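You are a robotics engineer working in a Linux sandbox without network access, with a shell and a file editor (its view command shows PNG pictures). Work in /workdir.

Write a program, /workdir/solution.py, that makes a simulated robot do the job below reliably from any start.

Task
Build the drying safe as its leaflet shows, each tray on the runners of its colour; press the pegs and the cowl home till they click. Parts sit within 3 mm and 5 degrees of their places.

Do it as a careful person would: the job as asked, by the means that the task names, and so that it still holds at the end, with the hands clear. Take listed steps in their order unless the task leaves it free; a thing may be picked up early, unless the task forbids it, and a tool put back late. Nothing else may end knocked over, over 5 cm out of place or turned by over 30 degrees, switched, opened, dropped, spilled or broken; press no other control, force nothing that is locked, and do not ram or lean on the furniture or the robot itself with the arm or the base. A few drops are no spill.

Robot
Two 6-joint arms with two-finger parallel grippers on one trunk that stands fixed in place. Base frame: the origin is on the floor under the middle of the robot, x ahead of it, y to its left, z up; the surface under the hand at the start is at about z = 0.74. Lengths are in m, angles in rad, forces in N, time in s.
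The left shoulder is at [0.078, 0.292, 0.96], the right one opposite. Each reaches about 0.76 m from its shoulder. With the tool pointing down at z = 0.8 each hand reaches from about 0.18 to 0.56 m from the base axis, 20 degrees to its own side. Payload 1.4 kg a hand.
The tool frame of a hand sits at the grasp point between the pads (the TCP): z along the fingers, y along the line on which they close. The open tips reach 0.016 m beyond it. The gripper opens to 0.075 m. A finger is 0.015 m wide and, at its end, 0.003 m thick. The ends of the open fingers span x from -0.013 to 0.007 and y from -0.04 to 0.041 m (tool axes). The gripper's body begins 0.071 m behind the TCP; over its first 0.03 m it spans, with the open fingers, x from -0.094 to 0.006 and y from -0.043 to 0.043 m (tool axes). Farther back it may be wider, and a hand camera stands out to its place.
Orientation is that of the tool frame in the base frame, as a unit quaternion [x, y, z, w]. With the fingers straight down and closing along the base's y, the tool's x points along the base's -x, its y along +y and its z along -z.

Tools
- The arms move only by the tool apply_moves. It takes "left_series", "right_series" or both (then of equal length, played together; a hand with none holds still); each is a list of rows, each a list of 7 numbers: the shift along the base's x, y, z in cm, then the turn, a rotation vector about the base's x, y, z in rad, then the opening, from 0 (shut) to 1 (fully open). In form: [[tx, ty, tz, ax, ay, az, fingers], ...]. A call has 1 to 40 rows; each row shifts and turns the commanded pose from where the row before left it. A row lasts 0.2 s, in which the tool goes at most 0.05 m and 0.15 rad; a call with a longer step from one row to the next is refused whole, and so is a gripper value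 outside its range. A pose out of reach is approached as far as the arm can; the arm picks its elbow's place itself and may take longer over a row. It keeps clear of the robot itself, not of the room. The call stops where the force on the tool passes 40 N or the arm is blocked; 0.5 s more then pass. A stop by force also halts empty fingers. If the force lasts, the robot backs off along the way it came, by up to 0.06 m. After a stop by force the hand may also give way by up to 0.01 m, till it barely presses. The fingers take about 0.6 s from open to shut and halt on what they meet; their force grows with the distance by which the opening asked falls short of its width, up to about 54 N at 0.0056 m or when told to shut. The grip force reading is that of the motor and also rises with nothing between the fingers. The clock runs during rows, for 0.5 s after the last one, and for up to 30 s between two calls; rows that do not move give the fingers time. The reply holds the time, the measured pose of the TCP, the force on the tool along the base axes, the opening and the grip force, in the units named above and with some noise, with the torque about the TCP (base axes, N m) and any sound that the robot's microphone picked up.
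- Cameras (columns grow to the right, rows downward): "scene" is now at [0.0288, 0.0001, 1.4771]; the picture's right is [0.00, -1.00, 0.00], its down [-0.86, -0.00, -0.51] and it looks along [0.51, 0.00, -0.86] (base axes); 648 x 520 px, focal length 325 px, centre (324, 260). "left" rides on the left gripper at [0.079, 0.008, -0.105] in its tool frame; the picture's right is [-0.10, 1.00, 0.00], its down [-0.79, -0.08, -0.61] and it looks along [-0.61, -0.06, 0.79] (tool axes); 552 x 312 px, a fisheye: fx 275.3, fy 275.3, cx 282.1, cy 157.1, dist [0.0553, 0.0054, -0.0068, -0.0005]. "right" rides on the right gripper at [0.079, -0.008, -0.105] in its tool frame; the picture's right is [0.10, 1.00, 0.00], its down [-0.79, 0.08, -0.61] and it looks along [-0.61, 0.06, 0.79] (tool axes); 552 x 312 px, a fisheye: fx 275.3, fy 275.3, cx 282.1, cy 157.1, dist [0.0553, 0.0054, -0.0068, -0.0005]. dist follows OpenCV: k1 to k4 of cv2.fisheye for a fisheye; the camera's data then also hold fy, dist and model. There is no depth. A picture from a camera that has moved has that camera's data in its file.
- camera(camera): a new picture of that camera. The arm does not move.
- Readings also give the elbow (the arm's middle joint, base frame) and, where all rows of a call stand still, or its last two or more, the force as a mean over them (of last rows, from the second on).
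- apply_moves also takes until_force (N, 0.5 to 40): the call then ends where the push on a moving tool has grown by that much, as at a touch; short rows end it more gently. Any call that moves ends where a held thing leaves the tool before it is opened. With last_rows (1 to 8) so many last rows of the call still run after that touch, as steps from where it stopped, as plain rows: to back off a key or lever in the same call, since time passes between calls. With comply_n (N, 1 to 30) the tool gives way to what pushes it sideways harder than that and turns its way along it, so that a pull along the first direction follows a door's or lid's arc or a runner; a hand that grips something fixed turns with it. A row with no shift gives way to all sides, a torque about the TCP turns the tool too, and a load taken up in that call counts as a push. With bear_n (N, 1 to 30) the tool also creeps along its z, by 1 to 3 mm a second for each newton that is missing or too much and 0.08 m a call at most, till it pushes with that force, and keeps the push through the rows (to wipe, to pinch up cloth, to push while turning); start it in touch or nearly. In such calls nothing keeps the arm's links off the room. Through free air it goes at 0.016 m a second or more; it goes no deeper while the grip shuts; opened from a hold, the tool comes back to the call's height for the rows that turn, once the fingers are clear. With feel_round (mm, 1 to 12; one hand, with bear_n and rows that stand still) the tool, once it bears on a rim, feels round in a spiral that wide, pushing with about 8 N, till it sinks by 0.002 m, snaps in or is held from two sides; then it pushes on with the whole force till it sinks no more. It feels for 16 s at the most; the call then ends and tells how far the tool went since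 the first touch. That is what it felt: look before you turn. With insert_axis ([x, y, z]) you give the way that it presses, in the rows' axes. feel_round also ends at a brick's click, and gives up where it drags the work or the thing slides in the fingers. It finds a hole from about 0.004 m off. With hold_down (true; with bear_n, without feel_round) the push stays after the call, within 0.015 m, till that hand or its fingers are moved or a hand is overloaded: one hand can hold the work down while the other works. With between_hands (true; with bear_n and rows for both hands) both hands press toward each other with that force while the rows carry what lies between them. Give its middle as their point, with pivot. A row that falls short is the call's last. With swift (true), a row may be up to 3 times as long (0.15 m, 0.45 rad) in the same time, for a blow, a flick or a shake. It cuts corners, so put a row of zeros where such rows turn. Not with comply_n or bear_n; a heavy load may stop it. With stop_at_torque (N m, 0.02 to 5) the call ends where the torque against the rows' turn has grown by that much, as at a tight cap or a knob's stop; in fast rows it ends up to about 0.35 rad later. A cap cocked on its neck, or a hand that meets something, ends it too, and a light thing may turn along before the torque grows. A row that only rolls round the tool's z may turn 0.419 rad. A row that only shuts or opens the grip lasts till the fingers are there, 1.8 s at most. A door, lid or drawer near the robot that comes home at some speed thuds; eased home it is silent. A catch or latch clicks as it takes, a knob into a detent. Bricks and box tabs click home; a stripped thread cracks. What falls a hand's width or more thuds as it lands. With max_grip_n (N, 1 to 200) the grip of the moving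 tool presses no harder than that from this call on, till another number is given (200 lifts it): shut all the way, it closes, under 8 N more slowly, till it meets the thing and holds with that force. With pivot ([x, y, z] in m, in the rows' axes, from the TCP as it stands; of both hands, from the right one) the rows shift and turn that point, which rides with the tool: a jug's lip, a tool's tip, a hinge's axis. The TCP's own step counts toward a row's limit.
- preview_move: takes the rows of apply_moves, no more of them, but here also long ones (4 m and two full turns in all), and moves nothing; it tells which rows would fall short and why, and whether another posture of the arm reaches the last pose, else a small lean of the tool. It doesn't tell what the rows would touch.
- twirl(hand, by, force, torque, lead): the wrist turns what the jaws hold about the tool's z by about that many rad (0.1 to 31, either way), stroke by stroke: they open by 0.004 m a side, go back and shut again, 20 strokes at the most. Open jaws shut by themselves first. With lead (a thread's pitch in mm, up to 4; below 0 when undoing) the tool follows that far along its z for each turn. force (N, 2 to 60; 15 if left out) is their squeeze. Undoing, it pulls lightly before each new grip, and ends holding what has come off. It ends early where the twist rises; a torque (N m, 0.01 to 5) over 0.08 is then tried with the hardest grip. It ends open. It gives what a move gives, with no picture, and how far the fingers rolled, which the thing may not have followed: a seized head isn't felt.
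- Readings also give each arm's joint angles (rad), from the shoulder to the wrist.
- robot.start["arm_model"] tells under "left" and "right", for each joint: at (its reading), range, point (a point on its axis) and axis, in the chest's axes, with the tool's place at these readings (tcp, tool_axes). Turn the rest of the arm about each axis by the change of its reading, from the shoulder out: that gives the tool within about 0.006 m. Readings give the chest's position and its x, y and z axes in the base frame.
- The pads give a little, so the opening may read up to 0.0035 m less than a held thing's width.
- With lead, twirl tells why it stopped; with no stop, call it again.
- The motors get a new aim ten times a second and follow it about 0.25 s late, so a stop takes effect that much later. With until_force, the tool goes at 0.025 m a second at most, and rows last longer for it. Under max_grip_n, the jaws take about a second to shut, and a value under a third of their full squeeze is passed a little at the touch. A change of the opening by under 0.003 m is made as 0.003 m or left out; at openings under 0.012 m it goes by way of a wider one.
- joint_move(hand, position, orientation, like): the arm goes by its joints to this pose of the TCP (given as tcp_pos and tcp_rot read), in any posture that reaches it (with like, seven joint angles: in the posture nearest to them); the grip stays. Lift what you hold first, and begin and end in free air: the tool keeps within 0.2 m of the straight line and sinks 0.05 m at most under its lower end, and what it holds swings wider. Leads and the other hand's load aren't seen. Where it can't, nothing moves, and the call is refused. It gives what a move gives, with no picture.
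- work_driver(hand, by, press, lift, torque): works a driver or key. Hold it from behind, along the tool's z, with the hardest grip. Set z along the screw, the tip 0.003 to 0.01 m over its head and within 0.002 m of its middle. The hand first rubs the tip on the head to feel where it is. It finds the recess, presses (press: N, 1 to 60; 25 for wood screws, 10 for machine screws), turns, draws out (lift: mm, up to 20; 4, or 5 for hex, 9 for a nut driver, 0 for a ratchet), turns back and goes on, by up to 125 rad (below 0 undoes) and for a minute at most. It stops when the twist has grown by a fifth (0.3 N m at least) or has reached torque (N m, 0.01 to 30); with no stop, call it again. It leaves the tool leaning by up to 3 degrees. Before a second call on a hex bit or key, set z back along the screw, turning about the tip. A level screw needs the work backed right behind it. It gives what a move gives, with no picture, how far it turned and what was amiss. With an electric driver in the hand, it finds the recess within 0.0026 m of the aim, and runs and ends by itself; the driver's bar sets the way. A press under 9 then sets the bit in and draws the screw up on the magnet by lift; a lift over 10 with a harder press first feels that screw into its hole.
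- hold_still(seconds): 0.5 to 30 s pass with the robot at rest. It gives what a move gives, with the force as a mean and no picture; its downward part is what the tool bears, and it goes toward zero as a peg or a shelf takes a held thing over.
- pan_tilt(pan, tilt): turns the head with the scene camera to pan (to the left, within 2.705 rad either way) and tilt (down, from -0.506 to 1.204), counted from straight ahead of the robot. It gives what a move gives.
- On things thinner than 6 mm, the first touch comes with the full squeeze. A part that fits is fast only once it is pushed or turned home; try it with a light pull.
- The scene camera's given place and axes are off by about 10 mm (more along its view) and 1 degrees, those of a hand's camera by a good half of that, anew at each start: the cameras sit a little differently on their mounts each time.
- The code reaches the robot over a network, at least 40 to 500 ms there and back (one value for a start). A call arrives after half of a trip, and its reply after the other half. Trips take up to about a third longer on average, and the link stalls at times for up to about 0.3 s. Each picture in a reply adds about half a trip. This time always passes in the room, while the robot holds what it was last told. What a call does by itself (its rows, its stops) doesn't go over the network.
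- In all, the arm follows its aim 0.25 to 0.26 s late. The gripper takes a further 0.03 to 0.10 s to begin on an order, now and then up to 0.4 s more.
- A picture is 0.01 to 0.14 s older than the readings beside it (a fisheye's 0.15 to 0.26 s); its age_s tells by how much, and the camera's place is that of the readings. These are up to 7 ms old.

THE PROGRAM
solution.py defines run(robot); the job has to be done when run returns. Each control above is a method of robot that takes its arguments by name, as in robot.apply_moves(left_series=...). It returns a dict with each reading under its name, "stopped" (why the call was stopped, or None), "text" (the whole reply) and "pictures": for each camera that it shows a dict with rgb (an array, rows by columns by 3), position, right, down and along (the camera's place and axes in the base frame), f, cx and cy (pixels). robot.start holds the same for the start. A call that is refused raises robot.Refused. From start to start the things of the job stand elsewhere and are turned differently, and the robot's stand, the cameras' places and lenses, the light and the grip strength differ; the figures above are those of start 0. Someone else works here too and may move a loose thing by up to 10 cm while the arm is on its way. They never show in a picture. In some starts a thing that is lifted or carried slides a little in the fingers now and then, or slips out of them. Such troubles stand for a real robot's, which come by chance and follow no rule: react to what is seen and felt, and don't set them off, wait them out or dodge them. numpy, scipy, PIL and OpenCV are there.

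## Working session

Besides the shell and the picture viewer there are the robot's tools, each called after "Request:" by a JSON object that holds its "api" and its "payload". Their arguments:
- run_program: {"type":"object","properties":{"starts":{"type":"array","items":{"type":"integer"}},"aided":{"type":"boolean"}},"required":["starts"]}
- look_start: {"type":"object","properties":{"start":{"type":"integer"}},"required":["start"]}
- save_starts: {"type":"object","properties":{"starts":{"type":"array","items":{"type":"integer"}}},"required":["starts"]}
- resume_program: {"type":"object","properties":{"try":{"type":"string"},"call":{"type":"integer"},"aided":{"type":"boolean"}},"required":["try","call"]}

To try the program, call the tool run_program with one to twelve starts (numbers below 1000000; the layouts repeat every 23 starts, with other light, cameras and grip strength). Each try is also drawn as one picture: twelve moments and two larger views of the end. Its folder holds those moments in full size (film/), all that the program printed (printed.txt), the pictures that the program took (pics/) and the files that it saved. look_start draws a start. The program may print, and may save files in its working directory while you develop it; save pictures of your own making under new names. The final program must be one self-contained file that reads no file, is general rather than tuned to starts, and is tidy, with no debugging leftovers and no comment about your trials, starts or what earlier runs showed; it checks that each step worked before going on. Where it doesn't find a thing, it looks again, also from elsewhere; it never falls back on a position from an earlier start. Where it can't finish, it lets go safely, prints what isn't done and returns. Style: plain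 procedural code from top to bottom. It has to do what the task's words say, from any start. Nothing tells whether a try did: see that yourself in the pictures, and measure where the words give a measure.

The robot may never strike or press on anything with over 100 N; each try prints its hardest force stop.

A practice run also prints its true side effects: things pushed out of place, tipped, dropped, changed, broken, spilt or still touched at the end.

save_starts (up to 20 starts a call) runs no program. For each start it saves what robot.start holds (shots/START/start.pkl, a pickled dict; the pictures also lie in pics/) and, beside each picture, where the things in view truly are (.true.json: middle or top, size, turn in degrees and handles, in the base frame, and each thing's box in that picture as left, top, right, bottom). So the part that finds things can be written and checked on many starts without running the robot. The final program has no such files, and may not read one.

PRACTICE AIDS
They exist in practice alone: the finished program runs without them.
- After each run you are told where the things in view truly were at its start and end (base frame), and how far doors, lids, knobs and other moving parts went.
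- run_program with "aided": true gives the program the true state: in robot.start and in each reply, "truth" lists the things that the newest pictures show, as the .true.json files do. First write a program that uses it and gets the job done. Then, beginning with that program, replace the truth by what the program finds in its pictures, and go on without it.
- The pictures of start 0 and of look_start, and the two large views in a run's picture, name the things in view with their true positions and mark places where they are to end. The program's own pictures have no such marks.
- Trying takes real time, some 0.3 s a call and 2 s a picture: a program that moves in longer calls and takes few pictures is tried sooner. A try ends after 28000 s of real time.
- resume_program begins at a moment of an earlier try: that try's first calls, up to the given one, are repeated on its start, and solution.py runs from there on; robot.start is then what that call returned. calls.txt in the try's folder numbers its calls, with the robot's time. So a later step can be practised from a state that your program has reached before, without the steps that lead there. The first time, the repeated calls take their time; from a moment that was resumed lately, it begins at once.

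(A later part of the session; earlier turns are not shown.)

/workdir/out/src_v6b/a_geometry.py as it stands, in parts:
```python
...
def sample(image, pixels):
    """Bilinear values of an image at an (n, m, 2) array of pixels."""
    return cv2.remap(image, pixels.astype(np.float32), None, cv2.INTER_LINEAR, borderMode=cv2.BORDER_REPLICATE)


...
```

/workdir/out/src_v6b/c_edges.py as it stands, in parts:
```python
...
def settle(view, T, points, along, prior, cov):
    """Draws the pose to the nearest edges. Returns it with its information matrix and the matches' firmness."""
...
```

```bash
cd /workdir; cat dev/build.py; python dev/build.py final; wc solution.py; python -m pyflakes solution.py 2>&1 | head; grep -n "open(\|np.load\|pickle\|imwrite\|truth\|\.save(" solution.py
```

```text
"""build.py final | dev [stop=TITLE] [resume=runs/.../ck_x.pkl] [extra=file]"""
import sys,glob,pickle
o=dict(a.split('=',1) for a in sys.argv[2:])
s=''.join(open(f).read() for f in sorted(glob.glob('/workdir/src/*.py')))
if sys.argv[1]=='dev':
    r=open(o['resume'],'rb').read() if 'resume' in o else None
    if r: print('resume at call',pickle.loads(r)[1])
    s+=f"\nSTOP = {o.get('stop')!r}\nRESUME = {r!r}\n"
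    s+=open('/workdir/dev/hooks.py').read()
    if 'extra' in o: s+=open(o['extra']).read()
compile(s,'solution.py','exec'); open('/workdir/solution.py','w').write(s)
 1773 11569 83860 solution.py
python3.13: No module named pyflakes
```

```bash
cd /workdir; ls runs | tail -5
```

```text
039_start80
039_start81
039_start82
039_start83
039_start84
```

```bash
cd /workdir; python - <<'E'
import ast,re,collections
s=open('solution.py').read(); t=ast.parse(s)
loads=collections.Counter(n.id for n in ast.walk(t) if isinstance(n,ast.Name) and isinstance(n.ctx,ast.Load))
for n in t.body:
    names=[]
    if isinstance(n,(ast.FunctionDef,ast.ClassDef)): names=[n.name]
    elif isinstance(n,ast.Assign): names=[x.id for tg in n.targets for x in ast.walk(tg) if isinstance(x,ast.Name)]
    elif isinstance(n,(ast.Import,ast.ImportFrom)): names=[(a.asname or a.name).split('.')[0] for a in n.names]
    for m in names:
        if not loads[m]: print('unused top',m,n.lineno)
for f in ast.walk(t):
    if isinstance(f,ast.FunctionDef):
        l={n.id for n in ast.walk(f) if isinstance(n,ast.Name) and isinstance(n.ctx,ast.Load)}
        st={n.id for n in ast.walk(f) if isinstance(n,ast.Name) and isinstance(n.ctx,ast.Store)}|{a.arg for a in f.args.args}
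        u=[x for x in st-l if x!='_']
        if u: print(f.name,'unused',u)
print([ (type(n).__name__,n.lineno) for n in ast.walk(t) if isinstance(n,(ast.ClassDef,ast.Import,ast.ImportFrom,ast.Global))])
print(max(len(l) for l in s.splitlines()))
E
grep -n "print(" solution.py; grep -n -i "start [0-9]\|run [0-9]\|trial\|earlier\|debug\|TODO" solution.py; head -30 solution.py
```

```text
unused top sight_lines 92
unused top run 1767
fit unused ['r']
spot unused ['score']
[('Import', 1), ('Import', 2), ('Import', 4), ('Import', 5), ('ImportFrom', 6), ('ImportFrom', 7)]
138
1773:    print("Not done: " + ", ".join(to_do) if to_do else "The drying safe is built.")
import functools
import itertools

import cv2
import numpy as np
from scipy.ndimage import gaussian_filter1d
from scipy.spatial.transform import Rotation

inv = np.linalg.inv
norm = np.linalg.norm
MM = 0.001
DEG = np.pi / 180


# ---------------------------------------------------------------- poses

def turn(vector):
    """Rotation matrix of a rotation vector."""
    return cv2.Rodrigues(np.asarray(vector, float))[0]


def turn_vector(matrix):
    return Rotation.from_matrix(matrix).as_rotvec()


def pose(position=(0, 0, 0), rotation=None):
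    T = np.eye(4)
    T[:3, 3] = position
    if rotation is not None:
        T[:3, :3] = rotation
```

```bash
cd /workdir; tail -150 solution.py
```

```text
def insert(world, hand, name, attempt):
    """Brings a held part to its seat. Tells whether it got there."""
    world["clicked"] = False
    if kind_of(name) == "tray":
        return slide_in(world, hand, name)
    if not lower_in(world, hand, name, attempt):
        return False
    return press_home(world, hand, name) if kind_of(name) in PRESSED else drop_in(world, hand, name)


def is_seated(world, hand, name):
    """Checks a part that has been let go in the safe. A pressed one must have clicked; any other must be seen on its
    seat, and before the answer is no, it is looked at again from elsewhere."""
    kind, site, seat = kind_of(name), site_of(world, name), world["errands"][name]["seat"]
    if kind in PRESSED:
        return world["clicked"]
    left_at, allowed = world["values"][name], (2.0 if kind == "tray" else 2.6) * MM
    for attempt, looseness in enumerate((1, 1, 6)):
        rest(world, name, site, left_at, looseness)
        if attempt == 0:
            seen = observe(world, name, [hand if kind == "tray" else other(hand)])
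        else:
            park(world, hand)
            seen = look_on(world, other(hand), name, raised(seat, 0.07 if kind == "screen" else 0.02), attempt)
        link = relative(world, name, site)
        off, unsure = gap(seat, link[0]), np.sqrt(np.diag(doubt(world, link))[:3].max())
        if seen and norm(off[:3]) < allowed and norm(off[3:]) < 3 * DEG and unsure < 2 * MM:
            return True
    return False


def put_back(world, hand, name):
    """Sets a held part down where it was taken from, or at a free place that is easier to reach with the grip as it now is."""
    holder, place = world["errands"][name]["origin"]
    park(world, other(hand))
    if kind_of(name) == "tray":
        draw_out(world, hand, name)
    if holder is None:
        places = [place, *free_places(world, hand, name, 0.015)[:20]]
        place = min(places, key=lambda T: strain(world, hand, raised(T, 0.036) @ inv(world["values"][name])))
    set_down(world, hand, name, holder, place)


def install(world, name, site, seat):
    """Picks a part up, fits it and checks it; begins anew where it slips out, will not go in or sits amiss, and takes
    a fresh grip after every third try."""
    errand = world["errands"][name] = {"site": site, "seat": seat}
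    entry = TRAY_ENTRY if kind_of(name) == "tray" else flat(0, 0, DEPTHS[kind_of(name)] + HOVER)
    for attempt in range(9):
        if holder_of(world, name) not in HANDS and not pick(world, name, entry):
            return False
        hand = holder_of(world, name)
        if holds(world, hand, name) and insert(world, hand, name, attempt):
            let_go(world, hand, name, errand["seat"])
        elif not holds(world, hand, name):
            lose(world, hand, name)
        elif attempt % 3 == 2:
            put_back(world, hand, name)
        if is_placed(world, name) and is_seated(world, hand, name):
            return True
    return False


# ---------------------------------------------------------------- the job

# The places to fill, in the leaflet's order: what each part is fitted to, its seat there (mm) and its turn (degrees).
PLACES = {
    "root tray": ("frame", (0.6, 0, RUNNERS[0]), 0),
    "leaf tray": ("frame", (0.6, 0, RUNNERS[1]), 0),
    "flower tray": ("frame", (0.6, 0, RUNNERS[2]), 0),
    "left screen": ("frame", (0, GROOVE, BASE_TOP), 0),
    "right screen": ("frame", (0, -GROOVE, BASE_TOP), 0),
    "back screen": ("frame", (GROOVE, 0, BASE_TOP), 90),
    "front screen": ("frame", (-GROOVE, 0, BASE_TOP), 90),
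    "roof": ("frame", (0, 0, POST_TOP), 0),
    "back peg": ("roof", (CORNER, CORNER, ROOF_TOP - PEG_SHAFT), 0),
    "front peg": ("roof", (-CORNER, -CORNER, ROOF_TOP - PEG_SHAFT), 0),
    "cowl": ("roof", (0, 0, COLLAR_TOP), 0),
}


def set_up(robot):
    """Everything that the program knows, to begin with."""
    world = {"robot": robot, "slots": {}, "values": {}, "cov": np.zeros((0, 0)), "arms": {}, "things": {}, "errands": {},
             "disturbed": set(), "clicked": False}
    for hand in HANDS:
        set_up_arm(world, robot.start, hand)
    believe(world, "scene", pose(), spread([8, 8, 15], 0.8))
    take_reply(world, robot.pan_tilt(pan=0.0, tilt=0.98))
    return world


def survey(world):
    """Finds the frame, notes where the parts lie, and calibrates both arms and their cameras on the frame."""
    for view in overviews(world):
        places = spot(world, view, "frame")
        if places and places[0][0] > 0.55:
            break
    else:
        return False
    put(world, "frame", None, places[0][1], SPOTTED)
    see(world, view, "frame", least=0.3)
    for name in ("roof", "flower tray", "leaf tray", "root tray", "stand", "block", "cowl"):
        for score, T in spot(world, view, name)[:1]:
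            if score > 0.5:
                enter(world, name, T)
    for hand in HANDS:
        point, good = carry(pose_of(world, "frame"), (0, 0, 0.05)), 0
        calibrate_mount(world, hand)
        for yaw, distance, slope in ((25, 0.33, 40), (0, 0.27, 25), (55, 0.27, 30), (15, 0.28, 45), (40, 0.36, 25)):
            if good < 3 and watch(world, hand, point, -HANDS[hand] * yaw, distance, slope):
                calibrate_mount(world, hand)
                good += see(world, snap(world, hand), "frame") > 0
        park(world, hand)
        if good == 0:
            return False
    return True


def fill(world, place):
    """Chooses the part for a place and installs it there."""
    site, position, yaw = PLACES[place]
    name, holder = place, {"screen": "stand", "peg": "block"}.get(kind_of(place))
    if holder and holder not in world["things"] and not find(world, holder):
        return False
    if holder == "stand":
        # The back screen is taken with the hand nearly level, so its neighbours in the stand go first.
        row = sorted(children(world, "stand"), key=lambda screen: -pose_of(world, screen)[1, 3])
        name = row[1 if place == "right screen" else 0]
    elif holder == "block":
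        name = min(children(world, "block"), key=lambda peg: pose_of(world, peg)[0, 3])
    return install(world, name, site, flat(*np.array(position) * MM, yaw * DEG))


def clear_hands(world):
    """Puts back what a hand still holds and takes both hands out of the way."""
    for hand in HANDS:
        for name in children(world, hand):
            put_back(world, hand, name)
    for hand in [*HANDS, *HANDS]:
        park(world, hand)


def run(robot):
    world, to_do = set_up(robot), list(PLACES)
    if survey(world):
        while to_do and fill(world, to_do[0]):
            to_do.pop(0)
    clear_hands(world)
    print("Not done: " + ", ".join(to_do) if to_do else "The drying safe is built.")
```

```bash
cd /workdir; sed -n 80,110p solution.py; grep -n "sight_lines" -r src dev/hooks.py | head; python - <<'E'
import ast
s=open('solution.py').read(); t=ast.parse(s)
for f in t.body:
    if isinstance(f,ast.FunctionDef) and f.name in('fit','spot'):
        print(ast.get_source_segment(s,f)); print()
E
awk 'length>130' solution.py | wc -l
```

```text
    """Pixels of points that are given in the camera's axes."""
    x, y, z = points[..., 0], points[..., 1], points[..., 2]
    if lens["dist"] is None:
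        scale = lens["f"] / np.maximum(z, 1e-3)
    else:
        r = np.hypot(x, y) + 1e-9
        t = np.minimum(np.arctan2(r, z), 1.45)
        k, t2 = lens["dist"], t * t
        scale = lens["f"] * t * (1 + t2 * (k[0] + t2 * (k[1] + t2 * (k[2] + t2 * k[3])))) / r
    return np.stack([x * scale + lens["cx"], y * scale + lens["cy"]], -1)


def sight_lines(lens, pixels):
    """Unit rays, in the camera's axes, through pixels."""
    x = (pixels[..., 0] - lens["cx"]) / lens["f"]
    y = (pixels[..., 1] - lens["cy"]) / lens["f"]
    if lens["dist"] is None:
        return unit(np.stack([x, y, np.ones_like(x)], -1))
    r = np.hypot(x, y) + 1e-9
    t, k = r.copy(), lens["dist"]
    for _ in range(6):
        t2 = t * t
        t = r / (1 + t2 * (k[0] + t2 * (k[1] + t2 * (k[2] + t2 * k[3]))))
    return np.stack([x / r * np.sin(t), y / r * np.sin(t), np.cos(t)], -1)


def sample(image, pixels):
    """Bilinear values of an image at an (n, m, 2) array of pixels."""
    return cv2.remap(image, pixels.astype(np.float32), None, cv2.INTER_LINEAR, borderMode=cv2.BORDER_REPLICATE)


src/a_geometry.py:92:def sight_lines(lens, pixels):
def fit(view, part, prior, cov, others=()):
    """The pose of a part in the camera's axes, near a prior with this covariance; None if too little of it shows."""
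    rng = np.random.default_rng(0)
    points, along = seen_edges(view, part, prior, others)
    if len(points) < 15:
        return None
    some = rng.permutation(len(points))[:450]
    best = None
    for step in best_steps(view, prior, points[some], along[some], cov, rng, 4):
        T, _, w, _ = settle(view, nudge(prior, step), points[some], along[some], prior, cov)
        off = gap(prior, T)
        score = w.sum() / np.sqrt(len(w)) - 0.06 * off @ np.linalg.solve(cov + 1e-14 * np.eye(6), off)
        if best is None or score > best[0]:
            best = score, T
    points, along = seen_edges(view, part, best[1], others)
    if len(points) < 15:
        return None
    T, info, w, r = settle(view, best[1], points, along, prior, cov)
    return {"pose": T, "info": info, "quality": w.mean(), "count": len(w)}

def spot(world, view, name, area=SEARCH_AREA):
    """The likeliest places of a thing on the bench by its colours, best first, each with a score up to 1."""
    cell, rim = 3 * MM, 50
    xs, ys = (np.arange(low - rim * cell, high + rim * cell, cell) for low, high in (area[:2], area[2:]))
    camera = camera_link(world, view)[0]
    tones, shown = tones_at(view, camera, xs, ys, BENCH)
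    if shown.sum() < 300:
        return []
    blue = (tones[..., 1] - tones[..., 0])[shown]
    bench = np.median(tones[shown][blue >= 0.6 * max(np.percentile(blue, 92), 0)], 0)
    groups, symmetry = pattern(world, name)
    maps = []
    for _, z, colour, weight in groups:
        tones, shown = tones_at(view, camera, xs, ys, BENCH + z * MM)
        mean, width = COLOURS[colour]
        likeness = np.exp(-0.35 * (((tones - bench - mean) / width) ** 2).sum(-1))
        maps.append(weight * np.where(shown, likeness, 0.15).astype(np.float32))
    yaws = np.arange(-symmetry / 2, symmetry / 2, 5) * DEG if symmetry else np.zeros(1)
    nx, ny = len(xs) - 2 * rim, len(ys) - 2 * rim
    scores = np.zeros((len(yaws), nx, ny), np.float32)
    for score, yaw in zip(scores, yaws):
        for (points, *_), likeness in zip(groups, maps):
            for i, j in np.rint(points @ turn((0, 0, yaw))[:2, :2].T * MM / cell).astype(int) + rim:
                score += likeness[i:i + nx, j:j + ny] / len(points)
    best, places = scores.max(0), []
    grid = np.stack(np.meshgrid(xs[rim:rim + nx], ys[rim:rim + ny], indexing="ij"), -1)
    for other in children(world, None):
        if other != name:
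            size = np.abs(bounds(shape_of(world, other))[1][:, :2]).max()
            best[norm(grid - pose_of(world, other)[:2, 3], axis=-1) < size + 0.01] -= 1 if other == "frame" else 0.2
    while len(places) < 3 and best.max() > 0.35:
        i, j = np.unravel_index(best.argmax(), best.shape)
        places.append((float(best[i, j]), flat(*grid[i, j], BENCH, yaws[scores[:, i, j].argmax()])))
        best[norm(grid - grid[i, j], axis=-1) < 0.03] = 0
    return places

6
```

```bash
cd /workdir; python - <<'E'
import re
p='src/a_geometry.py'; s=open(p).read()
a=s.index('def sight_lines'); b=s.index('def sample(')
open(p,'w').write(s[:a]+s[b:])
p='src/c_edges.py'; s=open(p).read()
assert s.count('T, info, w, r = settle(view, best[1]')==1
open(p,'w').write(s.replace('T, info, w, r = settle(view, best[1]','T, info, w, _ = settle(view, best[1]'))
E
python dev/build.py final; cp -r src out/src_v6c; cp solution.py out/final_v6c.py; diff -r out/src_v6b src | head -30; python -c "import solution"; wc -l solution.py; md5sum solution.py; df -h /workdir | tail -1
```

```text
diff -r out/src_v6b/a_geometry.py src/a_geometry.py
92,105d91
< def sight_lines(lens, pixels):
<     """Unit rays, in the camera's axes, through pixels."""
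<     x = (pixels[..., 0] - lens["cx"]) / lens["f"]
<     y = (pixels[..., 1] - lens["cy"]) / lens["f"]
<     if lens["dist"] is None:
<         return unit(np.stack([x, y, np.ones_like(x)], -1))
<     r = np.hypot(x, y) + 1e-9
<     t, k = r.copy(), lens["dist"]
<     for _ in range(6):
<         t2 = t * t
<         t = r / (1 + t2 * (k[0] + t2 * (k[1] + t2 * (k[2] + t2 * k[3]))))
<     return np.stack([x / r * np.sin(t), y / r * np.sin(t), np.cos(t)], -1)
< 
< 
diff -r out/src_v6b/c_edges.py src/c_edges.py
195c195
<     T, info, w, r = settle(view, best[1], points, along, prior, cov)
---
>     T, info, w, _ = settle(view, best[1], points, along, prior, cov)
1759 solution.py
5aceb11de601bede66c2be886902da90  solution.py
/dev/vda        252G  3.2G   78G   4% /
```

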